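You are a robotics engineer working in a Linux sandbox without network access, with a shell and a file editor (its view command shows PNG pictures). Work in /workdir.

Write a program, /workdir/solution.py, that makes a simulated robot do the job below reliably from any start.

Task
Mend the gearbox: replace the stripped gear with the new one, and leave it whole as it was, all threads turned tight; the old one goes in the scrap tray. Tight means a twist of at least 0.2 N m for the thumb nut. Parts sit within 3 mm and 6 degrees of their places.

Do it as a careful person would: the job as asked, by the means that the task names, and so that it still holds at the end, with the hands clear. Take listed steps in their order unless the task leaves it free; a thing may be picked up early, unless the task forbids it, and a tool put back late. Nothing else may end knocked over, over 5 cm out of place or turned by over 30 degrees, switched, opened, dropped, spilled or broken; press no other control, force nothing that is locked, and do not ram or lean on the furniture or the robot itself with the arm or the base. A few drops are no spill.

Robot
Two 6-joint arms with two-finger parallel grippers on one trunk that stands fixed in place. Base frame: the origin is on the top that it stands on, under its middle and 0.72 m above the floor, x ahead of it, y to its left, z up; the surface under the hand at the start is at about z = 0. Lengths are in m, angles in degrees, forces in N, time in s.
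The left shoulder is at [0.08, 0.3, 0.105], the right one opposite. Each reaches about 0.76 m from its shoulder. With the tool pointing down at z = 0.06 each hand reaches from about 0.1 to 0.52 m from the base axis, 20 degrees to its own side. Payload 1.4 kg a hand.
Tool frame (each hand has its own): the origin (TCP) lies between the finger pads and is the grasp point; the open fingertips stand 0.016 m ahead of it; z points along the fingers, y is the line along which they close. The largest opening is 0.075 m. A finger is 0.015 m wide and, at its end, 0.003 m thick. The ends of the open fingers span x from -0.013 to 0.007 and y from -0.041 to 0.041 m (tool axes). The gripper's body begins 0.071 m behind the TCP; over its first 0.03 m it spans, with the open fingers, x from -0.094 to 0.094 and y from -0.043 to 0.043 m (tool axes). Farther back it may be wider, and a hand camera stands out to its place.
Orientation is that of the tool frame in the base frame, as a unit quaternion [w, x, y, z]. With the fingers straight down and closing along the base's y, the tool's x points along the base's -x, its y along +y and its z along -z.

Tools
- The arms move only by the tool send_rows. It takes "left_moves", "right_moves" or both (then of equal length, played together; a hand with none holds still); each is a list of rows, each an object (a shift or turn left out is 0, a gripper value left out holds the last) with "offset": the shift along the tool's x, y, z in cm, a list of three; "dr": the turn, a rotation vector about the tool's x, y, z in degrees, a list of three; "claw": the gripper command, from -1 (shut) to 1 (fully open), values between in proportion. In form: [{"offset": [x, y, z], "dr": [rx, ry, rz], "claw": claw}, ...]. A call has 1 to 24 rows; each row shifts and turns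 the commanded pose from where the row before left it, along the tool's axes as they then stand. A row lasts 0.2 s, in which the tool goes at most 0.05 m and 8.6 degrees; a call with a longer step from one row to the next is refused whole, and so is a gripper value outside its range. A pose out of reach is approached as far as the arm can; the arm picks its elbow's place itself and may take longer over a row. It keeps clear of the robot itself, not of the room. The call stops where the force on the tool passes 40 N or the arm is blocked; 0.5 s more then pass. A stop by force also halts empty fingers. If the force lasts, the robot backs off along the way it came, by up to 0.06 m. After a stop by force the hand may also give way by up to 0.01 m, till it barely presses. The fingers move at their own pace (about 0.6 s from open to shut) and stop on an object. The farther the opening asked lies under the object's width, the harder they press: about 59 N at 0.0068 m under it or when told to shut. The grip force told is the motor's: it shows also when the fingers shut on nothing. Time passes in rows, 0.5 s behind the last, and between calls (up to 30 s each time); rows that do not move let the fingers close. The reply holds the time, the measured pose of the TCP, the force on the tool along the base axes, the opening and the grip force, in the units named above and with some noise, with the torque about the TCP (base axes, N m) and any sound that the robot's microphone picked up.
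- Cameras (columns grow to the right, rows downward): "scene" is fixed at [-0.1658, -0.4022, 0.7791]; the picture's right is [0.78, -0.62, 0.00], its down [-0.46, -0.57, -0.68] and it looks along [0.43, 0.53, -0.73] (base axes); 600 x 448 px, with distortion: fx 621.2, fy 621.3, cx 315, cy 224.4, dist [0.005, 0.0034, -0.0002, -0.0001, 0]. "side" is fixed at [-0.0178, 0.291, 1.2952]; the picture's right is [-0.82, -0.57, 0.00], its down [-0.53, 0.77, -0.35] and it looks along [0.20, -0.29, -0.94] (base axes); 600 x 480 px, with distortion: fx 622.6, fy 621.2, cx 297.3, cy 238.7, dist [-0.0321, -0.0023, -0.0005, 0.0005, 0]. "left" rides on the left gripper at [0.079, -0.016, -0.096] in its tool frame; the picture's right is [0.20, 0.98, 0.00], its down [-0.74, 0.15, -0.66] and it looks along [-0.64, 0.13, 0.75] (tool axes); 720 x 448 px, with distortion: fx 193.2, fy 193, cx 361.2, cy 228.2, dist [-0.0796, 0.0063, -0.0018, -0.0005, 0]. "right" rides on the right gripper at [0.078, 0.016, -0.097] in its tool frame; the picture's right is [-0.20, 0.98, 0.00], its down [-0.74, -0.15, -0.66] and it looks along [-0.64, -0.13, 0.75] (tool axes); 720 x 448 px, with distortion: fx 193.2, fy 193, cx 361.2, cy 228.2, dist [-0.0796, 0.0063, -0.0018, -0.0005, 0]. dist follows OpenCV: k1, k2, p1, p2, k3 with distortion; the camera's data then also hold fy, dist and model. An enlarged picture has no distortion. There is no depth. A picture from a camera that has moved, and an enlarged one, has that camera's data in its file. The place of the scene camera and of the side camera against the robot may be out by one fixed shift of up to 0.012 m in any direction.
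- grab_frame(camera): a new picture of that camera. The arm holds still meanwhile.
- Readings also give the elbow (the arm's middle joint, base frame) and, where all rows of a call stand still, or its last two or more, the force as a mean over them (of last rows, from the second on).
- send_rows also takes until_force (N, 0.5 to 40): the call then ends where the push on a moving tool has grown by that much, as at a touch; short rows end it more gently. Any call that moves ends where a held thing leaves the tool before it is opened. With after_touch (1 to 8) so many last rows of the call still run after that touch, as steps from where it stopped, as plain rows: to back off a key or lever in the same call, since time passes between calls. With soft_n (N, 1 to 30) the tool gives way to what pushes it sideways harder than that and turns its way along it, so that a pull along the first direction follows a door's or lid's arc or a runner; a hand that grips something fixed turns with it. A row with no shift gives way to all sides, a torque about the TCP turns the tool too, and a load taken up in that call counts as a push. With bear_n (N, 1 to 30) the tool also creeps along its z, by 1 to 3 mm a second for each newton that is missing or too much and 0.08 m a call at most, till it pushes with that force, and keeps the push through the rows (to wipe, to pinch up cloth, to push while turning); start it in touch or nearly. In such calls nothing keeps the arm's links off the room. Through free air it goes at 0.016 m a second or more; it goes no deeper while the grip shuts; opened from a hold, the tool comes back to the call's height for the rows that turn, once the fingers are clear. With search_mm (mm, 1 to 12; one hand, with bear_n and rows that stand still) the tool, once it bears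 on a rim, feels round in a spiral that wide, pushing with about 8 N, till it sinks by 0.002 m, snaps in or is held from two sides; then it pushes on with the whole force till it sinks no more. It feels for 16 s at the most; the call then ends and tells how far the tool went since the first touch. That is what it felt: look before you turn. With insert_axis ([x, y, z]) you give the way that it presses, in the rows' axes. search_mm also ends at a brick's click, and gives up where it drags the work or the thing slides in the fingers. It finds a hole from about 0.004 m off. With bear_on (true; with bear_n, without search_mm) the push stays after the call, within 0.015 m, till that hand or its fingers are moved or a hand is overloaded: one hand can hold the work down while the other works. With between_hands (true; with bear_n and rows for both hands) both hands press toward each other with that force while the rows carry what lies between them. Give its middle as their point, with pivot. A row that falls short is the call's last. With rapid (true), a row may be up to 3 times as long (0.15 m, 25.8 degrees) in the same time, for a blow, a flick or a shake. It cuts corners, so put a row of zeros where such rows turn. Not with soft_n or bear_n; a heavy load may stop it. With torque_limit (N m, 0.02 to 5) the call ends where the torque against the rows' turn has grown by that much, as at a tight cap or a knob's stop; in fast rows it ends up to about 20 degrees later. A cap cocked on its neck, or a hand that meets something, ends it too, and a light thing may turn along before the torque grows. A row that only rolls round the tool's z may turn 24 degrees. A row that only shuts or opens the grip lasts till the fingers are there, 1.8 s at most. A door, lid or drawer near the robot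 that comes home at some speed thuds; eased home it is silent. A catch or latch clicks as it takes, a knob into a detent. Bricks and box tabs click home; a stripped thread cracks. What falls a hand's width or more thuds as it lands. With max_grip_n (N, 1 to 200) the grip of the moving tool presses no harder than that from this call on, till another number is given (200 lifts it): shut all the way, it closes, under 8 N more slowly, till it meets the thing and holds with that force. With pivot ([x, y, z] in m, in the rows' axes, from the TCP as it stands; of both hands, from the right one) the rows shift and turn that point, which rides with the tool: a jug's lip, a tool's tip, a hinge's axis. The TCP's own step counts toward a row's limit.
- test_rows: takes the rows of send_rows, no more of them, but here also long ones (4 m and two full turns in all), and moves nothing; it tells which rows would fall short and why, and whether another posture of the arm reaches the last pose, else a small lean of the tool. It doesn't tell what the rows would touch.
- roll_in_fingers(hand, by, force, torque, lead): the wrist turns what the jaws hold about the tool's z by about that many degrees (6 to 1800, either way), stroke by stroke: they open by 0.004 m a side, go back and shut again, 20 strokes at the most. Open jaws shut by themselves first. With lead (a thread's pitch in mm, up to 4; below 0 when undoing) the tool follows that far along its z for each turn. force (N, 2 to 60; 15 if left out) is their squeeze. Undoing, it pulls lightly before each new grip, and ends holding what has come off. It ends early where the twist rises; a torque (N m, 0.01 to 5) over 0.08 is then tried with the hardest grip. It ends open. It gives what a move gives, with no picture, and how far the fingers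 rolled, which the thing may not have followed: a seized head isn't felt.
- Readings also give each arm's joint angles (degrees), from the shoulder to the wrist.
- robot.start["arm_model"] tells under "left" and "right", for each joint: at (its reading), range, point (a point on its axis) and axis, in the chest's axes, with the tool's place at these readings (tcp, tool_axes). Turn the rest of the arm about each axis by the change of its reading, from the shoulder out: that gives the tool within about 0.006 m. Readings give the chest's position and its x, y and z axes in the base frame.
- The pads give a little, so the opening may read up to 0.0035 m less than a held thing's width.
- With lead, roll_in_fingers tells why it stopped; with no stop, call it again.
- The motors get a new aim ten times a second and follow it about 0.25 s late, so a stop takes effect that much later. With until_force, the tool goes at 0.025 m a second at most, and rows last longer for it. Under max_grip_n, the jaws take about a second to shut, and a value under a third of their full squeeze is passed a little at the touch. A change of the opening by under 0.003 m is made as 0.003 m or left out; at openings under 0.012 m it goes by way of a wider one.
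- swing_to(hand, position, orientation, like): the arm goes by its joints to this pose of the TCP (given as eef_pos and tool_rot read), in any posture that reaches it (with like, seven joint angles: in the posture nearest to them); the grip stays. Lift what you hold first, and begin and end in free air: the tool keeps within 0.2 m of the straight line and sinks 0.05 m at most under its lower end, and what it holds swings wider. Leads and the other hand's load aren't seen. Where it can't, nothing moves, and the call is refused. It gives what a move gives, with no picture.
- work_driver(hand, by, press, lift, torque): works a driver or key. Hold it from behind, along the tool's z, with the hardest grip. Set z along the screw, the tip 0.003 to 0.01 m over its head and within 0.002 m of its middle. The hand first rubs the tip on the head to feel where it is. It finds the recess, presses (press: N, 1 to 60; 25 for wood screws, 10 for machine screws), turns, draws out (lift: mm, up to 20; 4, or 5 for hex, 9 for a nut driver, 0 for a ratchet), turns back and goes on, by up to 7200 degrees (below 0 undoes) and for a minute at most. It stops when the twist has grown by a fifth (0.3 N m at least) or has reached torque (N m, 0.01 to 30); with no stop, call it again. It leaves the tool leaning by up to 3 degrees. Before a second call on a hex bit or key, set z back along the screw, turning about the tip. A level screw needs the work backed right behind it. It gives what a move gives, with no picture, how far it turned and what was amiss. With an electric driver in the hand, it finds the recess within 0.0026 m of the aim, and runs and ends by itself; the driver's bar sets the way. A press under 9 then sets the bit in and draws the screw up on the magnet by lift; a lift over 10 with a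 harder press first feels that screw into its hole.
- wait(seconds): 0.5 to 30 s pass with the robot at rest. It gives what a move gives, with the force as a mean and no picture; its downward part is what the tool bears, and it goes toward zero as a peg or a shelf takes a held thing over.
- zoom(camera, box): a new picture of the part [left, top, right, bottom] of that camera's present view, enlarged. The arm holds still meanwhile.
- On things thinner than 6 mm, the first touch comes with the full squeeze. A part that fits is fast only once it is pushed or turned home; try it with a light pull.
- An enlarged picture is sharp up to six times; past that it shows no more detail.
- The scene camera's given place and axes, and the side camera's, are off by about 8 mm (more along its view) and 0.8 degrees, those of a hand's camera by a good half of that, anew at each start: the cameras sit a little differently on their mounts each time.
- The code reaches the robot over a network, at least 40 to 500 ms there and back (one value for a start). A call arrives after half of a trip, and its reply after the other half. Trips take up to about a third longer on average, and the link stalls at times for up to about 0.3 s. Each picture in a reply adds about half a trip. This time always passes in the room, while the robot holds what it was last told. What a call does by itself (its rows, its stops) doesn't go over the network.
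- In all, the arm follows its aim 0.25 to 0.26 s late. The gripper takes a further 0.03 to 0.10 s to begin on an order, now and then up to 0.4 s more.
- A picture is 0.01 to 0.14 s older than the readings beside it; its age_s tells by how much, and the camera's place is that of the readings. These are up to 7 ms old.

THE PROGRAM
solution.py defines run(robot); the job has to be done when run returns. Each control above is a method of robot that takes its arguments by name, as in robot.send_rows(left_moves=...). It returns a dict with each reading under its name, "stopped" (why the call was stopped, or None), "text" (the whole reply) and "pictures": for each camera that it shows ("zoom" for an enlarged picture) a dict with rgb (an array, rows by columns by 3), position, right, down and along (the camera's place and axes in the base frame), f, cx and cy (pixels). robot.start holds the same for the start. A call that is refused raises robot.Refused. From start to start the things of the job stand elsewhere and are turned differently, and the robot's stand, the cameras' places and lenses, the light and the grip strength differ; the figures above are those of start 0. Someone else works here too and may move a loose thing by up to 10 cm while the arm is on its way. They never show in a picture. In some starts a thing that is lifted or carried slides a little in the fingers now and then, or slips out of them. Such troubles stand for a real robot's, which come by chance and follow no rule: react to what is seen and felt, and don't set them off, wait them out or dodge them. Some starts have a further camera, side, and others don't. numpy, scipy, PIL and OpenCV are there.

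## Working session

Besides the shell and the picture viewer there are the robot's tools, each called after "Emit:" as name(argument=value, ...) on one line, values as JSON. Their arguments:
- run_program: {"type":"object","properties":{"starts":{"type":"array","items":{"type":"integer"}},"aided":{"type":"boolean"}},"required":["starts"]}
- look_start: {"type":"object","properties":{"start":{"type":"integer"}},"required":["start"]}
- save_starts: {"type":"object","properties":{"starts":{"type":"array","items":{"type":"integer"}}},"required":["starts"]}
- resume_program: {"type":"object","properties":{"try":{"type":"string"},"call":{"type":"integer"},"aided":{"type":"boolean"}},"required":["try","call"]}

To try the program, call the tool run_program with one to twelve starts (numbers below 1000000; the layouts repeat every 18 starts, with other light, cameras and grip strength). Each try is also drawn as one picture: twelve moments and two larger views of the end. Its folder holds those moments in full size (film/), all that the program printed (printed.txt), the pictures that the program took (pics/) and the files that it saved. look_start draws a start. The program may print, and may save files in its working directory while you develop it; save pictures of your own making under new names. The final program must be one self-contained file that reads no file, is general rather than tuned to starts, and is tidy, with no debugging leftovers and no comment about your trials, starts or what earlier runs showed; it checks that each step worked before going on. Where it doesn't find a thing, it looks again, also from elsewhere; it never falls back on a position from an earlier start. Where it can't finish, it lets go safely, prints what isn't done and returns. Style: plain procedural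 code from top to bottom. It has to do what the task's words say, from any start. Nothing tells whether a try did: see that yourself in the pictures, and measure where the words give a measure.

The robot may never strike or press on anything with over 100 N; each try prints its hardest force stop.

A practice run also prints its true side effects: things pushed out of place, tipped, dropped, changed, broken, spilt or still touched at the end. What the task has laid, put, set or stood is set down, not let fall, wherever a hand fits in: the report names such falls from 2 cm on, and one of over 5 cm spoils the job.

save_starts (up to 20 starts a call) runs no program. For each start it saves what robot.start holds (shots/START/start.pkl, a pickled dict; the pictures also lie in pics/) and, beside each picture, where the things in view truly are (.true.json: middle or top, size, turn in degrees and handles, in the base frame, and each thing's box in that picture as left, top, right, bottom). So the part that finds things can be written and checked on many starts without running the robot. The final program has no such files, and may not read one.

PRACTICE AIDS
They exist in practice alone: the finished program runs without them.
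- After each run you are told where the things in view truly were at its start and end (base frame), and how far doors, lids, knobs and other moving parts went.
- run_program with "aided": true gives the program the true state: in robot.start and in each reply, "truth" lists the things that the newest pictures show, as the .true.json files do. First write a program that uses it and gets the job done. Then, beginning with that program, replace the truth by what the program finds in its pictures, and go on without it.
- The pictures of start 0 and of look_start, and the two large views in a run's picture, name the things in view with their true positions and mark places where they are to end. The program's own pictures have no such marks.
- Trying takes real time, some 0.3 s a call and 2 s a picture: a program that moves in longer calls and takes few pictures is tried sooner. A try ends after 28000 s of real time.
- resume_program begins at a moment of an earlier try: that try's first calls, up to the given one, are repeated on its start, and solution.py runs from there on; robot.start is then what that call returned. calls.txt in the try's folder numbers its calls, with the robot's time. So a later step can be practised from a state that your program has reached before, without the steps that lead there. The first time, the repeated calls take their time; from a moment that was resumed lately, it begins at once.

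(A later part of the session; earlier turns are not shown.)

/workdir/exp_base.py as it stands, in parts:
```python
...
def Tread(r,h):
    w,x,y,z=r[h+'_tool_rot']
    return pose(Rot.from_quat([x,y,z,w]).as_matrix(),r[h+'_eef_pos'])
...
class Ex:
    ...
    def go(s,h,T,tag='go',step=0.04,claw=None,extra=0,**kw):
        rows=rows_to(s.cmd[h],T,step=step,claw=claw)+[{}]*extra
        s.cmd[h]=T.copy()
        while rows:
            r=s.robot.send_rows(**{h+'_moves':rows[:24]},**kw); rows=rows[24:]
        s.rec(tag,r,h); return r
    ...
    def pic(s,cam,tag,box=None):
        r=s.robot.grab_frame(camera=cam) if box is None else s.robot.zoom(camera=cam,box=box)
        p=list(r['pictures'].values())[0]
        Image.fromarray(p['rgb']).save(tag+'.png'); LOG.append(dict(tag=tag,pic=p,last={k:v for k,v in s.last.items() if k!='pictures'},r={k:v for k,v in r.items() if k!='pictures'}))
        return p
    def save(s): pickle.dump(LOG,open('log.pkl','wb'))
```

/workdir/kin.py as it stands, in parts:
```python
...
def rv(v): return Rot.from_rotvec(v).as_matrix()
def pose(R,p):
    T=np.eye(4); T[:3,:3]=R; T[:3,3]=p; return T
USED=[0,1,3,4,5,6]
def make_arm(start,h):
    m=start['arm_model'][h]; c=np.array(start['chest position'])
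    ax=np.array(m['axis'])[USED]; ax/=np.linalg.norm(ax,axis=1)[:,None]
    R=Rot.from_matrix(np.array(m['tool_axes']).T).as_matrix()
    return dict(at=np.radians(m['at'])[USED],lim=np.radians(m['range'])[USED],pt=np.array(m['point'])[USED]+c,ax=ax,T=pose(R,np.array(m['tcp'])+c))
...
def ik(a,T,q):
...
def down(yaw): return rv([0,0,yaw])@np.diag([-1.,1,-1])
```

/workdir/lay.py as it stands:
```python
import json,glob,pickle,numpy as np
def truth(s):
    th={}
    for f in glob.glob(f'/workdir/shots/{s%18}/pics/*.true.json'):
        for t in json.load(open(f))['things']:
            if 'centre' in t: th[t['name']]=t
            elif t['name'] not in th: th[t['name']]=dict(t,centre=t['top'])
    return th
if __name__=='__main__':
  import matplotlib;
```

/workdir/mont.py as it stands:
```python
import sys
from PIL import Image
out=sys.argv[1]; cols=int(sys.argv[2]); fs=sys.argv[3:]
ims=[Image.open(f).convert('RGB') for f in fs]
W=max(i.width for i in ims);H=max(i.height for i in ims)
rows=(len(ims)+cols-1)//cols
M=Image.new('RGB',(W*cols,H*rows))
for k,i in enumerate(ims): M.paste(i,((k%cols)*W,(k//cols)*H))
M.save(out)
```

```bash
cd /workdir; cat > an.py <<'E'
import sys,pickle
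exec(open('kin.py').read()); exec(open('exp_base.py').read())
np.set_printoptions(precision=2,suppress=True,linewidth=200)
d=sys.argv[1]; s=pickle.load(open('shots/%s/start.pkl'%(int(d.split('start')[1].strip('/'))%18),'rb'))
L=pickle.load(open(d+'/log.pkl','rb'))
c0=None
for l in L:
    if 'pic' in l: continue
    h=l['h']; a=make_arm(s,h); r=l['r']
    q=np.radians(r[h+'_joint angles'])[USED]
    qc,_=ik(a,l['cmd'][h],q); M=Tread(r,h); qm,_=ik(a,M,q)
    print('%-5s'%l['tag'],(l['cmd'][h][:3,3]*1000).round(1),(M[:3,3]-l['cmd'][h][:3,3])*1000,np.degrees(qm-qc),r[h+'_contact_force'])
E
python3 an.py runs/004_start3 | awk 'NR<=30 || NR%2==0'; python3 mont.py v/a.png 2 runs/004_start3/{a0,f1,f0,f-1}.png
```

```text
go    [ 330. -250.  120.] [-0.1 -3.1 -1.8] [-0.77  0.25  0.19 -0.06 -0.52 -1.12] [1.9, 0.0, 1.0]
zero  [ 330. -250.  120.] [-0.2 -3.  -1.9] [-0.75  0.23  0.24 -0.08 -0.52 -1.1 ] [3.4, 0.0, 0.6]
zero  [ 330. -250.  120.] [-0.3 -3.  -1.9] [-0.75  0.21  0.26 -0.09 -0.52 -1.1 ] [2.2, -0.7, 0.1]
zero  [ 330. -250.  120.] [-0.3 -3.  -1.9] [-0.75  0.21  0.26 -0.09 -0.52 -1.1 ] [1.4, -0.5, 0.2]
s01   [ 331. -250.  120.] [-1.7 -1.9 -1.9] [-0.44 -0.04  0.56 -0.12 -0.41 -0.9 ] [0.0, -0.5, -1.1]
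s01   [ 332. -250.  120.] [-2.7 -1.9 -1.9] [-0.43 -0.26  0.82 -0.16 -0.41 -0.77] [-1.3, -0.2, -0.1]
s01   [ 333. -250.  120.] [-3.5 -1.7 -1.9] [-0.37 -0.43  1.02 -0.19 -0.41 -0.72] [-1.1, -0.3, -0.9]
s01   [ 334. -250.  120.] [-3.4 -1.  -0.8] [-0.29 -0.61  0.95 -0.18 -0.49 -0.63] [-2.4, -0.6, -1.4]
s01   [ 335. -250.  120.] [-2.9 -0.9  0. ] [-0.33 -0.73  0.87 -0.23 -0.57 -0.67] [-1.8, -0.5, -0.6]
s01   [ 336. -250.  120.] [-3.2 -0.6  0.2] [-0.26 -0.89  1.   -0.31 -0.55 -0.6 ] [-2.7, -1.1, -2.1]
s01   [ 337. -250.  120.] [-2.5 -0.6  0.1] [-0.21 -0.83  0.94 -0.4  -0.42 -0.55] [-2.5, -0.1, -1.9]
s01   [ 338. -250.  120.] [-2.6 -0.4  0.2] [-0.17 -0.85  0.94 -0.38 -0.42 -0.51] [-3.8, -1.1, -2.5]
s0-1  [ 337. -250.  120.] [-1.6 -0.6  0.7] [-0.23 -0.64  0.57 -0.23 -0.42 -0.57] [-2.2, -0.1, -1.5]
s0-1  [ 336. -250.  120.] [-0.6 -0.5  0.7] [-0.24 -0.41  0.3  -0.18 -0.42 -0.58] [-0.4, 0.0, -0.5]
s0-1  [ 335. -250.  120.] [ 0.4 -0.5  0.7] [-0.27 -0.2   0.04 -0.14 -0.42 -0.61] [0.2, -0.4, -0.9]
s0-1  [ 334. -250.  120.] [ 1.3 -0.4  0.7] [-0.28  0.   -0.2  -0.1  -0.42 -0.62] [1.3, -1.1, 1.0]
s0-1  [ 333. -250.  120.] [ 2.3 -0.4  0.7] [-0.3   0.22 -0.46 -0.05 -0.42 -0.65] [1.6, -0.6, 0.8]
s0-1  [ 332. -250.  120.] [ 1.6 -0.5 -0.4] [-0.33  0.38 -0.34  0.01 -0.47 -0.67] [2.4, 0.5, 1.2]
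s0-1  [ 331. -250.  120.] [ 1.1 -0.6 -1.1] [-0.35  0.48 -0.26  0.05 -0.5  -0.7 ] [3.1, -0.5, -0.1]
s0-1  [ 330. -250.  120.] [ 2.  -0.6 -1.2] [-0.38  0.68 -0.47  0.07 -0.5  -0.72] [2.7, -0.2, 0.5]
s0-1  [ 329. -250.  120.] [ 2.9 -0.7 -0.8] [-0.41  0.76 -0.68  0.08 -0.49 -0.76] [3.7, 0.3, 1.6]
s0-1  [ 328. -250.  120.] [ 1.3 -0.7 -1.3] [-0.39  0.63 -0.36  0.12 -0.52 -0.73] [2.3, -0.8, 1.2]
s0-1  [ 327. -250.  120.] [ 1.2 -0.5 -0.6] [-0.34  0.5  -0.39  0.16 -0.5  -0.69] [2.6, 0.2, 0.2]
s0-1  [ 326. -250.  120.] [-0.1 -0.1 -1.1] [-0.24  0.34 -0.07  0.11 -0.52 -0.59] [3.1, 0.6, 1.6]
s01   [ 327. -250.  120.] [-1.1  0.  -1.1] [-0.2   0.13  0.18  0.07 -0.52 -0.54] [0.7, -0.4, -0.3]
s01   [ 328. -250.  120.] [-2.1 -0.1 -1.1] [-0.19 -0.09  0.44  0.04 -0.52 -0.53] [-2.7, -0.2, -0.5]
s01   [ 329. -250.  120.] [-3.   0.  -1.1] [-0.14 -0.28  0.66  0.   -0.52 -0.49] [-0.5, -1.2, -0.2]
s01   [ 330. -250.  120.] [-3.9 -0.3 -1.1] [-0.17 -0.49  0.91 -0.03 -0.52 -0.52] [-0.8, -0.3, 0.2]
s11   [ 330. -249.  120.] [-3.4 -1.  -0.6] [-0.24 -0.49  0.78  0.   -0.39 -0.59] [-1.4, -0.4, -1.1]
s11   [ 330. -248.  120.] [-3.6 -1.  -0.5] [-0.23 -0.54  0.81  0.02 -0.39 -0.58] [-1.1, -0.9, -1.1]
s11   [ 330. -246.  120.] [-3.2 -0.8  0.3] [-0.25 -0.68  0.75 -0.03 -0.47 -0.59] [-0.1, -0.8, 0.3]
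s11   [ 330. -244.  120.] [-3.  -0.9  0.4] [-0.27 -0.64  0.69 -0.01 -0.47 -0.61] [-2.1, -1.0, -1.6]
s11   [ 330. -242.  120.] [-3.  -0.8  0.3] [-0.24 -0.64  0.71 -0.04 -0.47 -0.59] [-1.9, -0.9, -1.6]
s1-1  [ 330. -244.  120.] [-2.9  0.6  0.7] [ 0.01 -0.67  0.63 -0.04 -0.45 -0.33] [-1.1, 0.1, 0.0]
s1-1  [ 330. -246.  120.] [-2.7  2.3  0.4] [ 0.29 -0.56  0.58 -0.09 -0.45  0.06] [-1.0, 0.8, -0.7]
s1-1  [ 330. -248.  120.] [-2.3  2.4  0.5] [ 0.24 -0.49  0.46 -0.05 -0.45  0.36] [-1.0, 0.6, -0.7]
s1-1  [ 330. -250.  120.] [-1.9  2.6  0.6] [ 0.32 -0.38  0.31  0.01 -0.34  0.44] [-2.2, -0.3, -0.1]
s1-1  [ 330. -252.  120.] [-1.6  1.9  0.7] [ 0.19 -0.34  0.24  0.05 -0.34  0.3 ] [-0.4, 0.9, -0.1]
s1-1  [ 330. -254.  120.] [-1.3  2.7  0.4] [ 0.32 -0.25  0.2  -0.01 -0.34  0.44] [0.6, 0.8, 0.5]
s11   [ 330. -252.  120.] [-1.3  0.9  0.4] [ 0.   -0.3   0.27 -0.02 -0.34  0.12] [-0.8, 0.3, 0.1]
s11   [ 330. -250.  120.] [-1.5  0.   0.5] [-0.12 -0.37  0.33 -0.01 -0.34 -0.23] [-1.6, -0.7, -0.4]
s21   [ 330. -250.  122.] [-1.4  0.4 -1.3] [-0.05 -0.33  0.69 -0.41 -0.34 -0.17] [-1.2, -0.4, -1.0]
s21   [ 330. -250.  124.] [-1.5  0.1 -2.4] [-0.1  -0.36  0.97 -0.66 -0.34 -0.22] [-2.8, -0.6, -2.9]
s21   [ 330. -250.  126.] [-1.5  0.  -2.3] [-0.12 -0.37  0.96 -0.64 -0.34 -0.23] [-1.1, -0.6, -1.5]
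s21   [ 330. -250.  128.] [-1.5  0.2 -2.7] [-0.08 -0.37  1.05 -0.73 -0.34 -0.2 ] [-2.4, -1.1, -1.3]
s2-1  [ 330. -250.  126.] [-1.2  0.2 -0.4] [-0.09 -0.3   0.45 -0.2  -0.34 -0.21] [-0.6, 1.1, -0.8]
s2-1  [ 330. -250.  124.] [-1.   0.4  1.5] [-0.05 -0.35  0.06  0.13 -0.32 -0.17] [-0.4, -0.3, 0.5]
s2-1  [ 330. -250.  122.] [ 0.2 -0.2  3.1] [-0.25 -0.35 -0.35  0.29 -0.4  -0.25] [-1.9, -0.1, 0.1]
s2-1  [ 330. -250.  120.] [0.9 0.6 3.3] [-0.1  -0.27 -0.5   0.25 -0.38 -0.22] [0.3, -0.6, 0.3]
s2-1  [ 330. -250.  118.] [0.2 0.4 3.4] [-0.13 -0.33 -0.44  0.36 -0.4  -0.24] [-0.3, 0.0, 1.2]
s2-1  [ 330. -250.  116.] [0.  0.7 3.9] [-0.07 -0.38 -0.5   0.47 -0.4  -0.18] [0.6, -0.5, 1.4]
s21   [ 330. -250.  118.] [0.  0.5 1.9] [-0.1  -0.37 -0.06  0.01 -0.4  -0.22] [-0.4, -0.1, 0.3]
s21   [ 330. -250.  120.] [-0.7  0.4 -0.1] [-0.06 -0.29  0.34 -0.22 -0.32 -0.18] [-3.5, -0.9, -2.7]
zero  [ 330. -250.   90.] [0.4 0.9 5.3] [-0.08 -0.73 -0.46  0.42 -0.46 -0.19] [0.0, 0.1, -0.2]
zero  [ 330. -250.  120.] [-1.4  0.6 -2.2] [-0.01 -0.21  0.77 -0.5  -0.36 -0.24] [-1.4, -0.3, -1.0]
zero  [ 360. -250.  120.] [-1.1  2.5  2.1] [ 0.25 -0.65  0.29 -0.16 -0.39  0.25] [-2.6, 0.1, -0.2]
zero  [ 330. -250.  120.] [ 0.7 -0.5  0.3] [-0.28  0.41 -0.49  0.37 -0.39 -0.51] [2.1, 0.1, 0.6]
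zero  [ 330. -220.  120.] [-2.7 -3.3  1.7] [-0.64 -0.84  0.63  0.11 -0.45 -0.98] [-1.9, -0.8, -1.6]
zero  [ 330. -250.  120.] [-1.8 -0.5 -1.3] [-0.29  0.07  0.32  0.13 -0.43 -0.07] [2.9, 0.2, 1.3]
go    [ 300. -250.  200.] [ 0.2 -1.2 -1.1] [-0.68  0.5  -0.22  0.32 -0.85 -1.01] [0.8, -1.7, -2.2]
go    [ 300. -250.  200.] [ 0.2 -0.9 -0.5] [-0.71  0.53 -0.39  0.44 -0.94 -0.79] [0.8, 0.6, -0.9]
```

View /workdir/v/a.png

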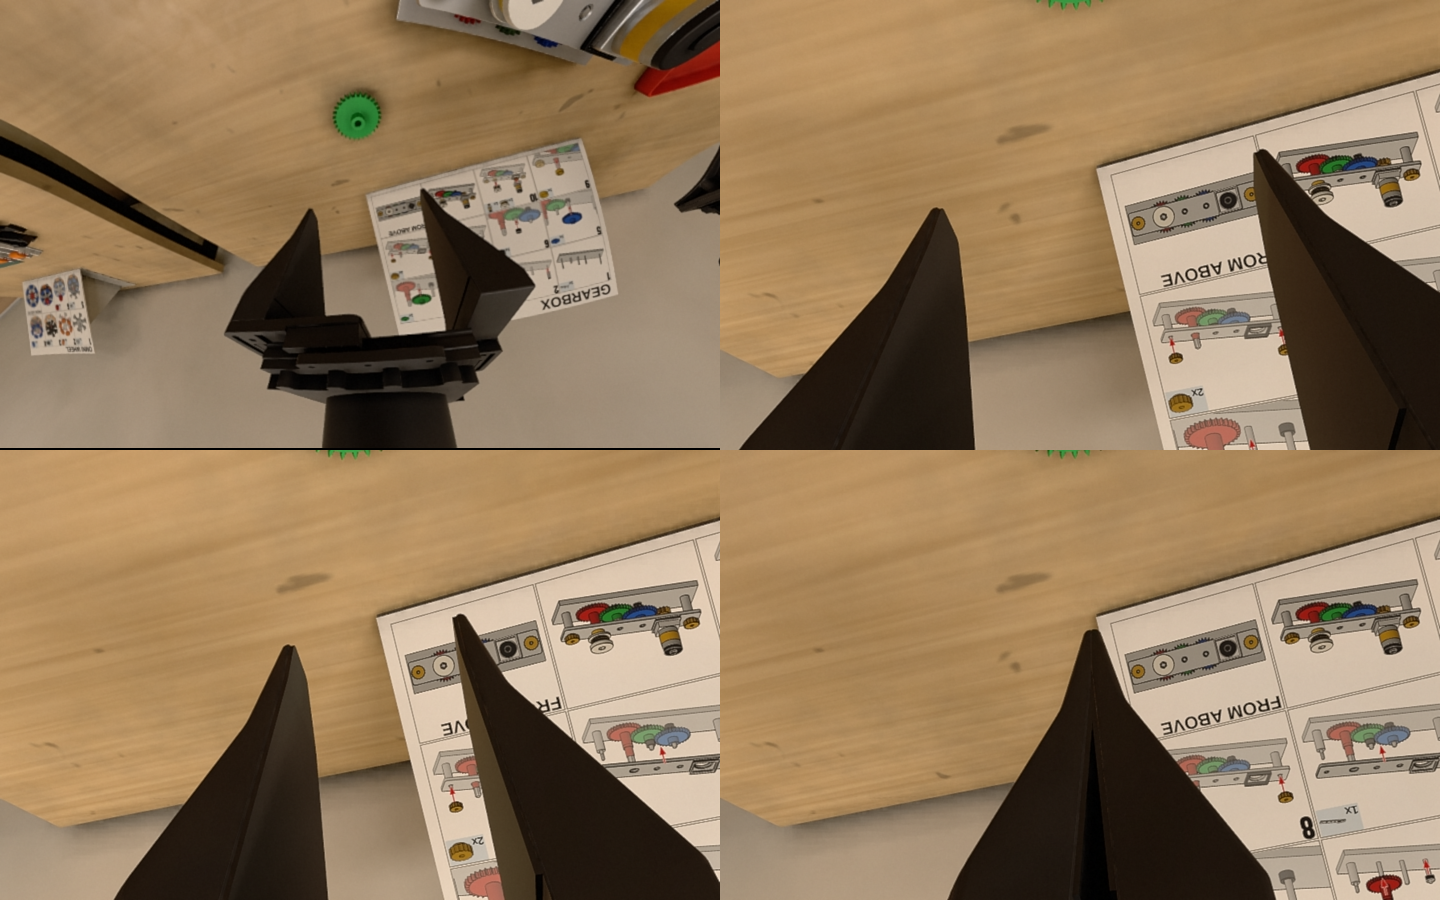

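```bash
cd /workdir; cat >> exp_base.py <<'E'
def feasible_pose(a,p,yaw,margin=3):
    b=dict(a); b['lim']=a['lim']+np.radians([margin,-margin])
    d=np.array(p[:2])-a['pt'][0][:2]; az=np.arctan2(d[1],d[0])
    for t in range(0,60,2):
        T=pose(rv(np.radians(t)*np.array([np.sin(az),-np.cos(az),0]))@down(yaw),p)
        if ik(b,T,a['at'])[1]: return T
E
cat > e2.py <<'E'
def run(robot):
    e=Ex(robot); h='right'; A={k:make_arm(robot.start,k) for k in ('left','right')}
    c=np.array([0.248,-0.05]); y=np.radians(-108); u=np.array([np.cos(y),np.sin(y)]); v=np.array([-u[1],u[0]])
    try:
        n=0
        e.go(h,feasible_pose(A[h],[0.33,-0.28,0.17],0))
        for (du,dv,z,yaw) in [(.112,0,.14,0),(.112,0,.14,72),(.112,0,.14,130),(.06,0,.14,130),(.06,0,.14,40),(.06,0,.14,-20),(.02,0,.15,-18),(.02,0.04,.17,20),(0,0,.17,72),(0,-.03,.17,140),(-.05,0,.18,100),(-.112,0,.18,40),(-.06,.05,.18,0),(0.03,.08,.10,-18),(0.10,.08,.07,-18),(0.18,.02,.06,72)]:
            p=[*(c+u*du+v*dv),z]
            e.go(h,feasible_pose(A[h],p,np.radians(yaw)))
            e.pic(h,f'r{n:02d}z',[150,20,570,280]); 
            if n%3==0: e.pic(h,f'r{n:02d}')
            n+=1
        e.go(h,feasible_pose(A[h],[0.2,-0.3,0.12],0))
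        T=feasible_pose(A[h],[0.40,-0.18,0.08],np.radians(0)); e.go(h,T)
        e.go('left',feasible_pose(A['left'],[0.42,0.12,0.17],np.radians(-90)))
        def proj(p,X):
            d=np.array(X)-p['position']; z=d@p['along']
            return np.array([p['cx']+p['f']*(d@p['right'])/z, p['cy']+p['f']*(d@p['down'])/z]), z
        for k,yaw in enumerate((0,45,90,130)):
            r=e.go(h,feasible_pose(A[h],[0.40,-0.18,0.08],np.radians(yaw)),claw=1 if k<3 else -1,extra=2)
            for cam in ('scene',):
                p=robot.start['pictures'][cam]
                q,d=proj(p,np.array(r['right_eef_pos'])+[0,0,.06]); w=.13*p['f']/d
                e.pic(cam,f'g{k}{cam}',[int(q[0]-w),int(q[1]-w*.75),int(q[0]+w),int(q[1]+w*.75)])
    finally: e.save()
E
cat kin.py exp_base.py e2.py > solution.py
```

```text
(no output)
```

Emit:
run_program(starts=[3])

```text
start 3: the program ran to its end; ended at 57 s after 50 calls; force stops 0; side effects: none; picture: runs/005_start3/film.png
truly, at the start (base frame, m): gearbox base middle [0.248, -0.05, 0.038], turned -108.0 degrees; output gear middle [0.229, -0.108, 0.054], turned -108.0 degrees; spacer middle [0.256, -0.027, 0.019], turned -108.0 degrees; gear middle [0.331, -0.246, 0.016], turned 177.0 degrees; blue gear middle [0.256, -0.027, 0.04], turned -108.0 degrees; pillar middle [0.213, -0.157, 0.035], turned -108.0 degrees; gearbox cover middle [0.248, -0.05, 0.063], turned -108.0 degrees; shaft collar middle [0.229, -0.108, 0.068], turned -108.0 degrees; thumb nut middle [0.284, 0.056, 0.07], turned -108.0 degrees; thumb nut middle [0.213, -0.157, 0.07], turned -108.0 degrees; winch motor middle [0.27, 0.013, 0.082], turned -108.0 degrees; spool middle [0.229, -0.108, 0.088], turned -108.0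 degrees; stripped gear middle [0.243, -0.067, 0.03], turned -108.0 degrees; scrap tray top [0.324, 0.26, 0.004], turned -87.0 degrees; scrap tray middle [0.324, 0.26, 0.015], turned -87.0 degrees; leaflet middle [0.574, -0.05, 0.133], turned -86.0 degrees
truly, at the end (base frame, m): gearbox base middle [0.245, -0.052, 0.038], turned -110.0 degrees; output gear middle [0.225, -0.109, 0.054], turned -110.0 degrees; spacer middle [0.254, -0.029, 0.019], turned -110.0 degrees; gear middle [0.331, -0.246, 0.016], turned 177.0 degrees; blue gear middle [0.254, -0.029, 0.04], turned -110.0 degrees; pillar middle [0.206, -0.157, 0.035], turned -110.0 degrees; gearbox cover middle [0.245, -0.052, 0.063], turned -110.0 degrees; shaft collar middle [0.224, -0.108, 0.068], turned -110.0 degrees; thumb nut middle [0.284, 0.053, 0.07], turned -106.0 degrees; thumb nut middle [0.206, -0.157, 0.07], turned -108.0 degrees; winch motor middle [0.269, 0.011, 0.082], turned -110.0 degrees; spool middle [0.225, -0.109, 0.088], turned -110.0 degrees; stripped gear middle [0.239, -0.069, 0.03], turned -110.0 degrees; scrap tray top [0.324, 0.26, 0.004], turned -87.0 degrees; leaflet middle [0.574, -0.05, 0.133], turned -86.0 degrees; scrap tray middle [0.324, 0.26, 0.015], turned -87.0 degrees
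```

```bash
cd /workdir; d=runs/005_start3; python3 mont.py v/a.png 3 $d/r{00,01,02,04,06,08,11,13,15}z.png;  python3 mont.py v/b.png 2 $d/g*scene.png
```

```text
(no output)
```

View /workdir/v/a.png

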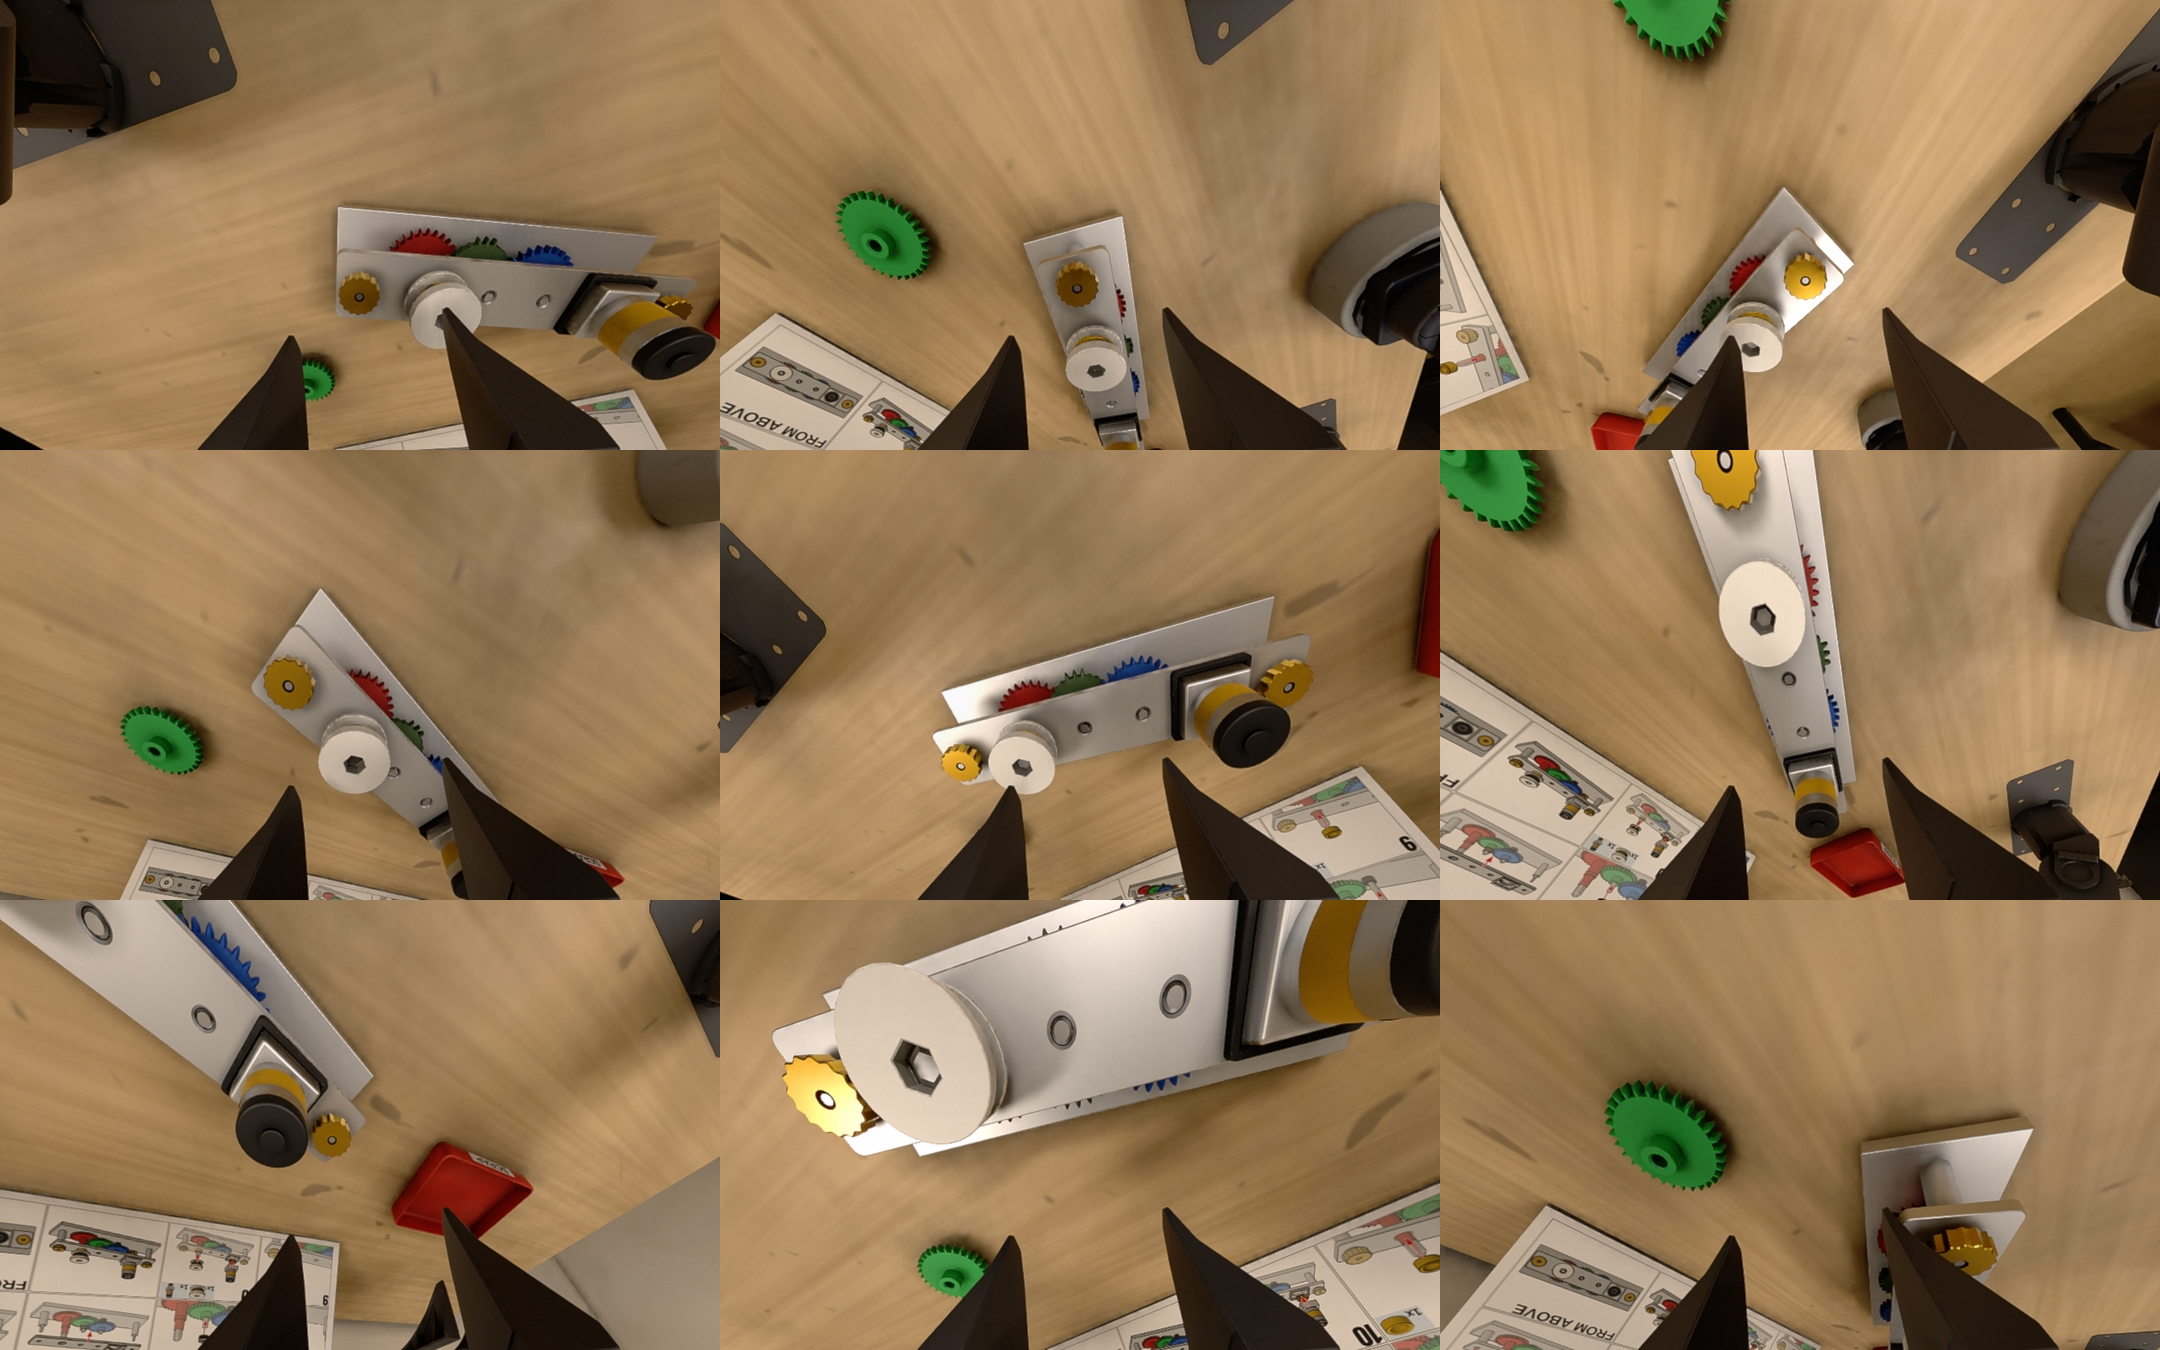

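View /workdir/v/b.png

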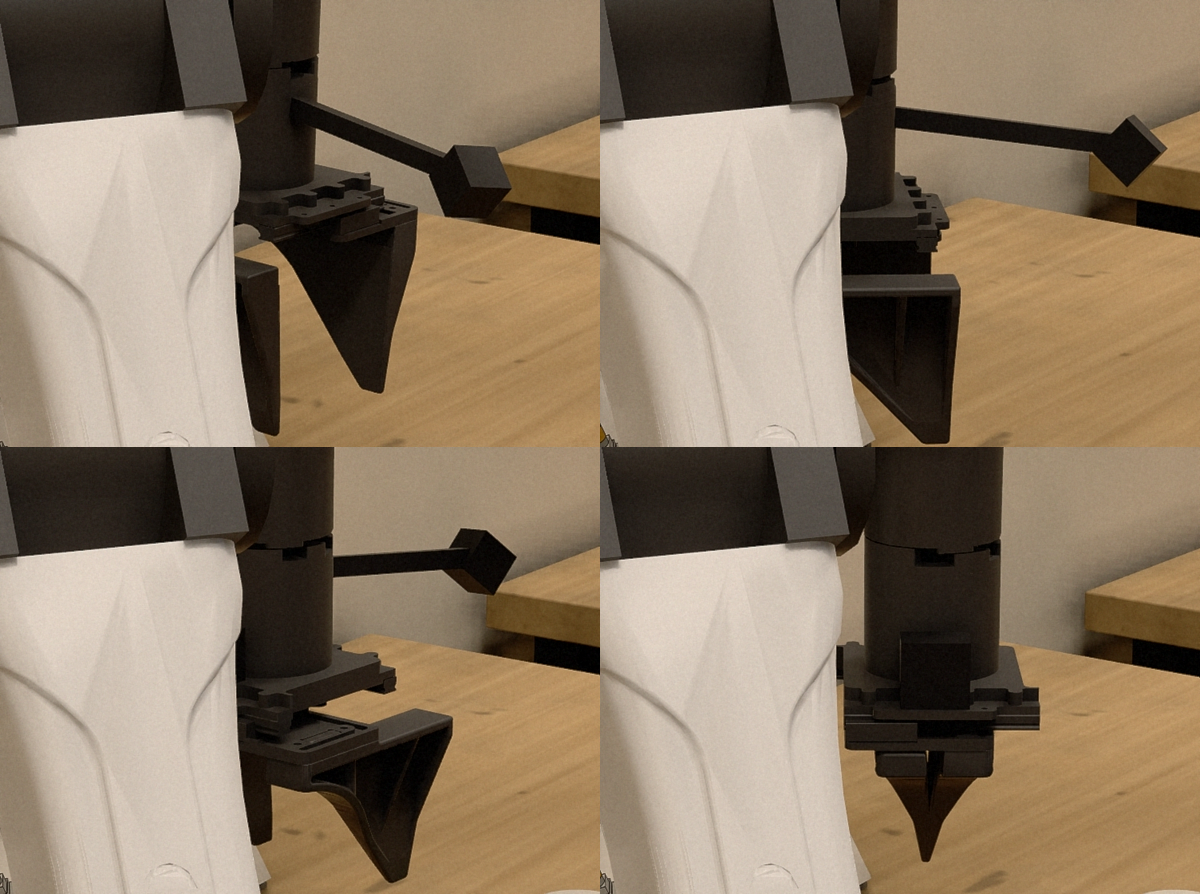

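```bash
cd /workdir
cat > vis.py <<'E'
import cv2
from scipy.spatial import ConvexHull
MM=0.001
def inv(T): return pose(T[:3,:3].T,-T[:3,:3].T@T[:3,3])
def shift(x=0.,y=0.,z=0.,yaw=0.): return pose(rv([0,0,yaw]),[x,y,z])
def apply(T,P): return np.asarray(P)@T[:3,:3].T+T[:3,3]
def twist(v): return pose(rv(v[3:]),v[:3])
def untwist(T): return np.r_[T[:3,3],Rot.from_matrix(T[:3,:3]).as_rotvec()]
def camera_pose(pic):
    return pose(Rot.from_matrix(np.array([pic['right'],pic['down'],pic['along']]).T).as_matrix(),pic['position'])
def project(pic,P):
    z=np.maximum(P[...,2],1e-3); x=P[...,0]/z; y=P[...,1]/z
    if 'dist' in pic:
        k1,k2,p1,p2,_=pic['dist']; r=np.minimum(x*x+y*y,9.); k=1+k1*r+k2*r*r
        x,y=x*k+2*p1*x*y+p2*(r+2*x*x),y*k+p1*(r+2*y*y)+2*p2*x*y
    return np.stack([pic['cx']+pic['f']*x,pic['cy']+pic.get('fy',pic['f'])*y],-1)
def hull(P):
    return np.unique(ConvexHull(P).equations.round(7),axis=0)
def circle(r,z,x=0.,y=0.,n=64,phase=0.):
    a=phase+np.arange(n)*2*np.pi/n
    return np.c_[x+r*np.cos(a),y+r*np.sin(a),np.full(n,z)]
def loop(C,step=2.,name=''):
    C=np.asarray(C,float); P=[];D=[]
    for a,b in zip(C,np.roll(C,-1,0)):
        n=max(1,int(round(np.linalg.norm(b-a)/step)))
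        P.append(a+(b-a)*((np.arange(n)+.5)/n)[:,None]); D.append(np.tile((b-a)/np.linalg.norm(b-a),(n,1)))
    return dict(P=np.vstack(P)*MM,D=np.vstack(D),name=name)
def ring(r,z,x=0.,name=''):
    P=circle(r,z,n=int(np.clip(5*r,24,72)))
    return dict(P=(P+[x,0,0])*MM,D=np.c_[-P[:,1],P[:,0],0*P[:,0]]/r,name=name)
def square(a,b,z,x=0.,cut=0.,name=''):
    C=np.array([[a,b,z],[-a,b,z],[-a,-b,z],[a,-b,z]],float)
    e=loop(C,name=name); keep=(np.abs(e['P'][:,0])<(a-cut)*MM)|(np.abs(e['P'][:,1])<(b-cut)*MM)
    return dict(P=e['P'][keep]+[x*MM,0,0],D=e['D'][keep],name=name)
def flank(r,z0,z1,x=0.,name=''): return dict(flank=np.array([r,z0,z1,x])*MM,name=name)
def drum(r,z0,z1,x=0.):
    return dict(solid=hull(np.vstack([circle(r-.1,z0+.1,x,n=24),circle(r-.1,z1-.1,x,n=24)])*MM))
def slab(a,b,z0,z1,x=0.):
    return dict(solid=hull(np.array([[x+i*(a-.1),j*(b-.1),z] for i in(-1,1) for j in(-1,1) for z in(z0+.1,z1-.1)])*MM))
def edges_of(shape,eye):
    P=[];D=[];K=[]
    for k,e in enumerate(shape):
        if 'P' in e: P.append(e['P']); D.append(e['D'])
        elif 'flank' in e:
            r,z0,z1,x=e['flank']; d=eye[:2]-[x,0]; b=np.arccos(min(1,r/np.linalg.norm(d))); a=np.arctan2(d[1],d[0])
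            n=max(2,int((z1-z0)/.0012)); z=z0+(z1-z0)*(np.arange(n)+.5)/n
            P.append(np.vstack([np.c_[np.full(n,x+r*np.cos(t)),np.full(n,r*np.sin(t)),z] for t in(a-b,a+b)])); D.append(np.tile([0,0,1.],(2*n,1)))
        else: continue
        K.append(np.full(len(P[-1]),k))
    return np.vstack(P),np.vstack(D),np.concatenate(K)
def hidden(P,bodies):
    out=np.zeros(len(P),bool)
    for shape,T in bodies:
        W=inv(T); Q=apply(W,P)
        for e in shape:
            if 'solid' not in e: continue
            H=e['solid']; a=Q@H[:,:3].T+H[:,3]; b=H[:,:3]@W[:3,3]+H[:,3]-a
            t=-a/np.where(np.abs(b)<1e-12,1e-12,b)
            out|=np.maximum(np.where(b<0,t,0).max(1),0)<np.minimum(np.where(b>=0,t,1).min(1),1)
    return out
def seen_edges(pic,bodies,others):
    P=[];D=[];K=[]
    for i,(shape,T) in enumerate(bodies):
        p,d,k=edges_of(shape,inv(T)[:3,3]); P.append(apply(T,p)); D.append(d@T[:3,:3].T); K.append(k+1000*i)
    P=np.vstack(P);D=np.vstack(D);K=np.concatenate(K); uv=project(pic,P); h,w=pic['rgb'].shape[:2]
    ok=(P[:,2]>.02)&(uv[:,0]>3)&(uv[:,0]<w-4)&(uv[:,1]>3)&(uv[:,1]<h-4)
    ok[ok]=~hidden(P[ok],bodies+others)
    P,D,K,uv=P[ok],D[ok],K[ok],uv[ok]
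    t=project(pic,P+D*1e-4)-uv; t/=np.linalg.norm(t,axis=1)[:,None]+1e-12
    return P,uv,np.c_[-t[:,1],t[:,0]],K
def tones(pic):
    if 'tones' not in pic:
        pic['tones']=cv2.GaussianBlur(np.sqrt(pic['rgb'].astype(np.float32)+12),(0,0),.7)
    return pic['tones']
def edge_marks(pic,uv,n,reach):
    s=np.arange(-reach-2,reach+3,dtype=float); prof=0
    for k in(-1.2,0,1.2):
        g=(uv[:,None]+n[:,None]*s[None,:,None]+k*np.c_[n[:,1],-n[:,0]][:,None]).astype(np.float32)
        prof=prof+cv2.remap(tones(pic),g[...,0],g[...,1],cv2.INTER_LINEAR,borderMode=cv2.BORDER_REPLICATE)/3
    g=np.linalg.norm(prof[:,2:]-prof[:,:-2],axis=2)/2
    a,b,c=g[:,:-2],g[:,1:-1],g[:,2:]
    peak=(b>a)&(b>=c)
    at=s[2:-2]+np.where(peak,.5*(a-c)/np.minimum(a-2*b+c,-1e-9),0)
    return at,np.where(peak,b**2/(b**2+.35**2),0)
def fit_edges(pic,T,bodies,others,sigma,reaches=(10,5,3),T0=None):
    """bodies: (shape, pose in the frame T); others: occluders in the camera's frame."""
    T0=T if T0 is None else T0; prior=np.diag(1/np.asarray(sigma,float)**2)
    for reach in reaches:
        P,uv,n,K=seen_edges(pic,[(s,T@B) for s,B in bodies],others)
        if len(P)<12: return dict(T=T,info=np.zeros((6,6)),good=0,count=len(P),share=0.)
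        at,strength=edge_marks(pic,uv,n,reach)
        Q=apply(inv(T),P)
        J=np.stack([((project(pic,apply(T@twist(v),Q))-uv)*n).sum(1)/1e-5 for v in np.eye(6)*1e-5],1)
        e0=untwist(inv(T0)@T); x=np.zeros(6)
        for sg in np.geomspace(reach/2,max(.7,reach/6),6):
            d=at-(J@x)[:,None]; w=strength*np.exp(-.5*(d/sg)**2); tot=w.sum(1)
            res=(w*at).sum(1)/(tot+1e-9); wt=tot/(tot+.25)/(4*sg**2)
            info=J.T@(J*wt[:,None])
            x=np.linalg.solve(info+prior,J.T@(wt*res)-prior@e0)
        T=T@twist(x)
    good=(strength*np.exp(-.5*((at-(J@x)[:,None])/1.)**2)).max(1)
    return dict(T=T,info=info,good=float(good.sum()),count=len(P),share=float(good.mean()),K=K,res=res-J@x,wt=tot/(tot+.25),each=good,J=J,n=n,Q=Q)
def edge_field(pic,scale):
    key=('field',scale)
    if key not in pic:
        I=cv2.resize(tones(pic),None,fx=1/scale,fy=1/scale,interpolation=cv2.INTER_AREA)
        gx=cv2.Sobel(I,cv2.CV_32F,1,0)/8; gy=cv2.Sobel(I,cv2.CV_32F,0,1)/8
        a=(gx*gx-gy*gy).sum(2); b=2*(gx*gy).sum(2); m=(gx*gx+gy*gy).sum(2)+.4**2
        pic[key]=cv2.GaussianBlur(np.dstack([a/m,b/m]),(0,0),.8)
    return pic[key]
def slide_match(pic,uv,n,span,scale=2):
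    F=edge_field(pic,scale); R=int(span/scale); F=np.pad(F,((R,R),(R,R),(0,0))); S=np.zeros((2*R+1,2*R+1),np.float32)
    c=np.c_[n[:,0]**2-n[:,1]**2,2*n[:,0]*n[:,1]].astype(np.float32)
    for (x,y),k in zip(np.round((uv+.5)/scale-.5).astype(int),c):
        S+=F[y:y+2*R+1,x:x+2*R+1]@k
    y,x=np.unravel_index(S.argmax(),S.shape)
    return np.array([x-R,y-R])*scale,S.max()/len(uv)
E
cat > draw.py <<'E'
def overlay(pic,bodies,others=[],k=1):
    im=cv2.resize(pic['rgb'],None,fx=k,fy=k,interpolation=cv2.INTER_CUBIC).copy()
    P,uv,n,K=seen_edges(pic,bodies,others)
    for u in uv: cv2.circle(im,tuple(np.round(((u+.5)*k-.5)*16).astype(int)),12,(255,0,255),-1,cv2.LINE_AA,4)
    return im
def sheet(ims,cols,fn,scale=1):
    W=max(i.shape[1] for i in ims);H=max(i.shape[0] for i in ims); rows=(len(ims)+cols-1)//cols
    M=np.zeros((H*rows,W*cols,3),np.uint8)
    for k,i in enumerate(ims): M[(k//cols)*H:(k//cols)*H+i.shape[0],(k%cols)*W:(k%cols)*W+i.shape[1]]=i
    if scale!=1: M=cv2.resize(M,None,fx=scale,fy=scale,interpolation=cv2.INTER_AREA)
    Image.fromarray(M).save(fn)
import json
def loadpic(fn):
    p=json.load(open(fn[:-4]+'.json')); p['rgb']=np.array(Image.open(fn).convert('RGB')); return p
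np.set_printoptions(precision=2,suppress=True,linewidth=200)
E
cat > model0.py <<'E'
UB,UG,UR,UM=-24.5,18,60.5,-67
BOX=[square(130,40,14,name='base top'),square(130,40,0,name='base bot'),slab(130,40,0,14),
 square(128,24,63,cut=5,name='cov top'),square(128,24,56,cut=5,name='cov bot'),slab(128,24,56,63),
 ring(21,101,UR,'spool top'),ring(21,94,UR,'spool fl'),drum(21,94,101,UR),drum(21,75,78,UR),drum(17,78,94,UR),ring(21,75,UR,'spool bot'),drum(12,63,73,UR),ring(12,63,UR,'collar bot'),
 drum(16,85,127,UM),ring(16,127,UM,'mot top'),flank(16,86,126,UM,'mot fl'),slab(19,19,70,84,UM),slab(22,22,63,70,UM),square(22,22,63,UM,3,'sock bot'),
 drum(13.5,66,77,112),drum(13.5,66,77,-112),ring(13,77,112,'nutB'),ring(13,77,-112,'nutA'),ring(5,63,UB,'holeB'),ring(5,63,UG,'holeG'),
 drum(32,14,24,UR),drum(32,24,34,UG),drum(32,34,44,UB),drum(8,14,56,112),drum(8,14,56,-112),flank(8,14,56,112,'pilB'),flank(8,14,56,-112,'pilA')]
def fingers(opening):
    out=[]
    for s in(-1,1):
        P=[[x,s*(opening/2/MM+y),z] for z,x0,x1,y1 in((18,-10,7,5),(-60,-48,34,26),(-75,-48,34,28)) for x in(x0,x1) for y in(-2,y1)]
        out.append(dict(solid=hull(np.array(P)*MM)))
    out.append(slab(42,50,-110,-70))
    return out
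E
cat > t1.py <<'E'
for f in('kin','exp_base','vis','draw','model0'): exec(open(f+'.py').read())
L=pickle.load(open('runs/005_start3/log.pkl','rb'))
W=shift(.248,-.05,0,np.radians(-108)); ims=[]; import time; out=[]
for l in L:
    if 'pic' not in l or l['tag'][0]!='r' or l['tag'][-1]!='z': continue
    t=time.time(); pic=l['pic']; C=camera_pose(pic); H=inv(C)@Tread(l['last'],'right'); oth=[(fingers(.075),H)]
    T=inv(C)@W; best=None
    for roll in(-4,-2,0,2,4):
        T1=twist(np.r_[0,0,0,0,0,np.radians(roll)])@T
        P,uv,n,K=seen_edges(pic,[(BOX,T1)],oth); d,sc=slide_match(pic,uv,n,60)
        T1=twist(np.r_[np.r_[d/pic['f']*P[:,2].mean(),0],0,0,0])@T1
        f=fit_edges(pic,T1,[(BOX,np.eye(4))],oth,[.02]*3+[.1]*3,(14,10,5,3))
        if best is None or f['share']>best['share']: best=f
    f=best; Ct=W@inv(f['T']); E=Ct@H; M=C@H
    print(l['tag'],'%.2f %d'%(f['share'],f['count']),(E[:3,3]-M[:3,3])*1000,np.degrees(Rot.from_matrix(E[:3,:3]@M[:3,:3].T).as_rotvec()),'%.1f'%(time.time()-t),np.array(l['last']['right_joint angles'])[USED])
    ims.append(overlay(pic,[(BOX,f['T'])],oth)); out.append((l,f['T']))
sheet([ims[i] for i in(0,1,4,6,11,13)],3,'v/a.png',.85)
E
python3 t1.py
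```

```text
r00z 0.63 1043 [ 1.76 -1.31  0.58] [ 1.59  1.02 -1.88] 0.3 [ 35.8  -5.8 106.9  79.4  89.3  35.4]
r01z 0.73 745 [-0.19  3.25 -0.7 ] [ 1.11 -0.42 -2.02] 0.3 [ 47.6  -4.3 105.4  79.3  89.7 -23.8]
r02z 0.75 750 [-4.67  7.72 -1.31] [-0.44 -0.32 -1.8 ] 0.3 [ 54.3 -11.8 111.2  80.1  89.8 -75. ]
r03z 0.74 797 [-5.04  4.89 -1.39] [ 1.1  -0.54 -1.76] 0.3 [ 57.9  -1.7 102.6  79.5  89.8 -72.2]
r04z 0.73 659 [-0.21  1.56 -0.59] [ 1.36  0.07 -1.68] 0.3 [47.6  5.9 94.9 79.4 89.8  7. ]
r05z 0.60 1072 [-0.06 -1.69  0.35] [ 1.57  1.14 -1.59] 0.3 [40.3  1.5 99.7 79.1 89.8 59.5]
r06z 0.62 1078 [ 0.62 -2.65  0.18] [ 1.53  1.08 -1.89] 0.3 [43.9  8.5 89.5 81.9 89.8 62. ]
r07z 0.73 1112 [-1.06  1.13  1.12] [ 1.1 -0.4 -1.7] 0.3 [41.9 14.1 77.8 83.9 89.8 22.2]
r08z 0.75 937 [-1.76  3.25  0.32] [ 1.   -0.2  -1.96] 0.3 [ 55.4  14.9  76.5  84.1  89.9 -16.2]
r09z 0.70 972 [-6.13  5.08 -1.93] [ 1.15  0.23 -2.08] 0.3 [ 66.4   8.7  85.1  84.2  90.1 -72.7]
r10z 0.74 624 [-4.61  5.89 -0.31] [ 1.1   0.19 -1.48] 0.2 [ 60.6  20.7  66.4  84.4  90.1 -40.1]
r11z 0.59 591 [-1.79  2.48 -0.71] [ 1.12  1.07 -0.72] 0.2 [56.3 31.4 49.9 82.5 89.3 15.7]
r12z 0.65 940 [-1.61  0.32  0.38] [ 0.93  0.22 -1.37] 0.3 [44.1 26.8 59.3 84.  89.3 43.5]
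r13z 0.65 657 [-0.82 -1.15  2.13] [ 1.62 -0.73 -1.39] 0.2 [31.7 18.2 89.3 73.2 89.7 49. ]
r14z 0.65 336 [ 0.16 -2.28  1.86] [ 1.69 -0.88 -1.69] 0.2 [ 23.5   7.5 109.1  63.7  89.8  41.5]
r15z 0.82 313 [9.11 5.07 2.65] [ 2.92 -1.08 -0.35] 0.2 [ 33.9 -14.1 128.6  50.7  90.1 -37.3]
```

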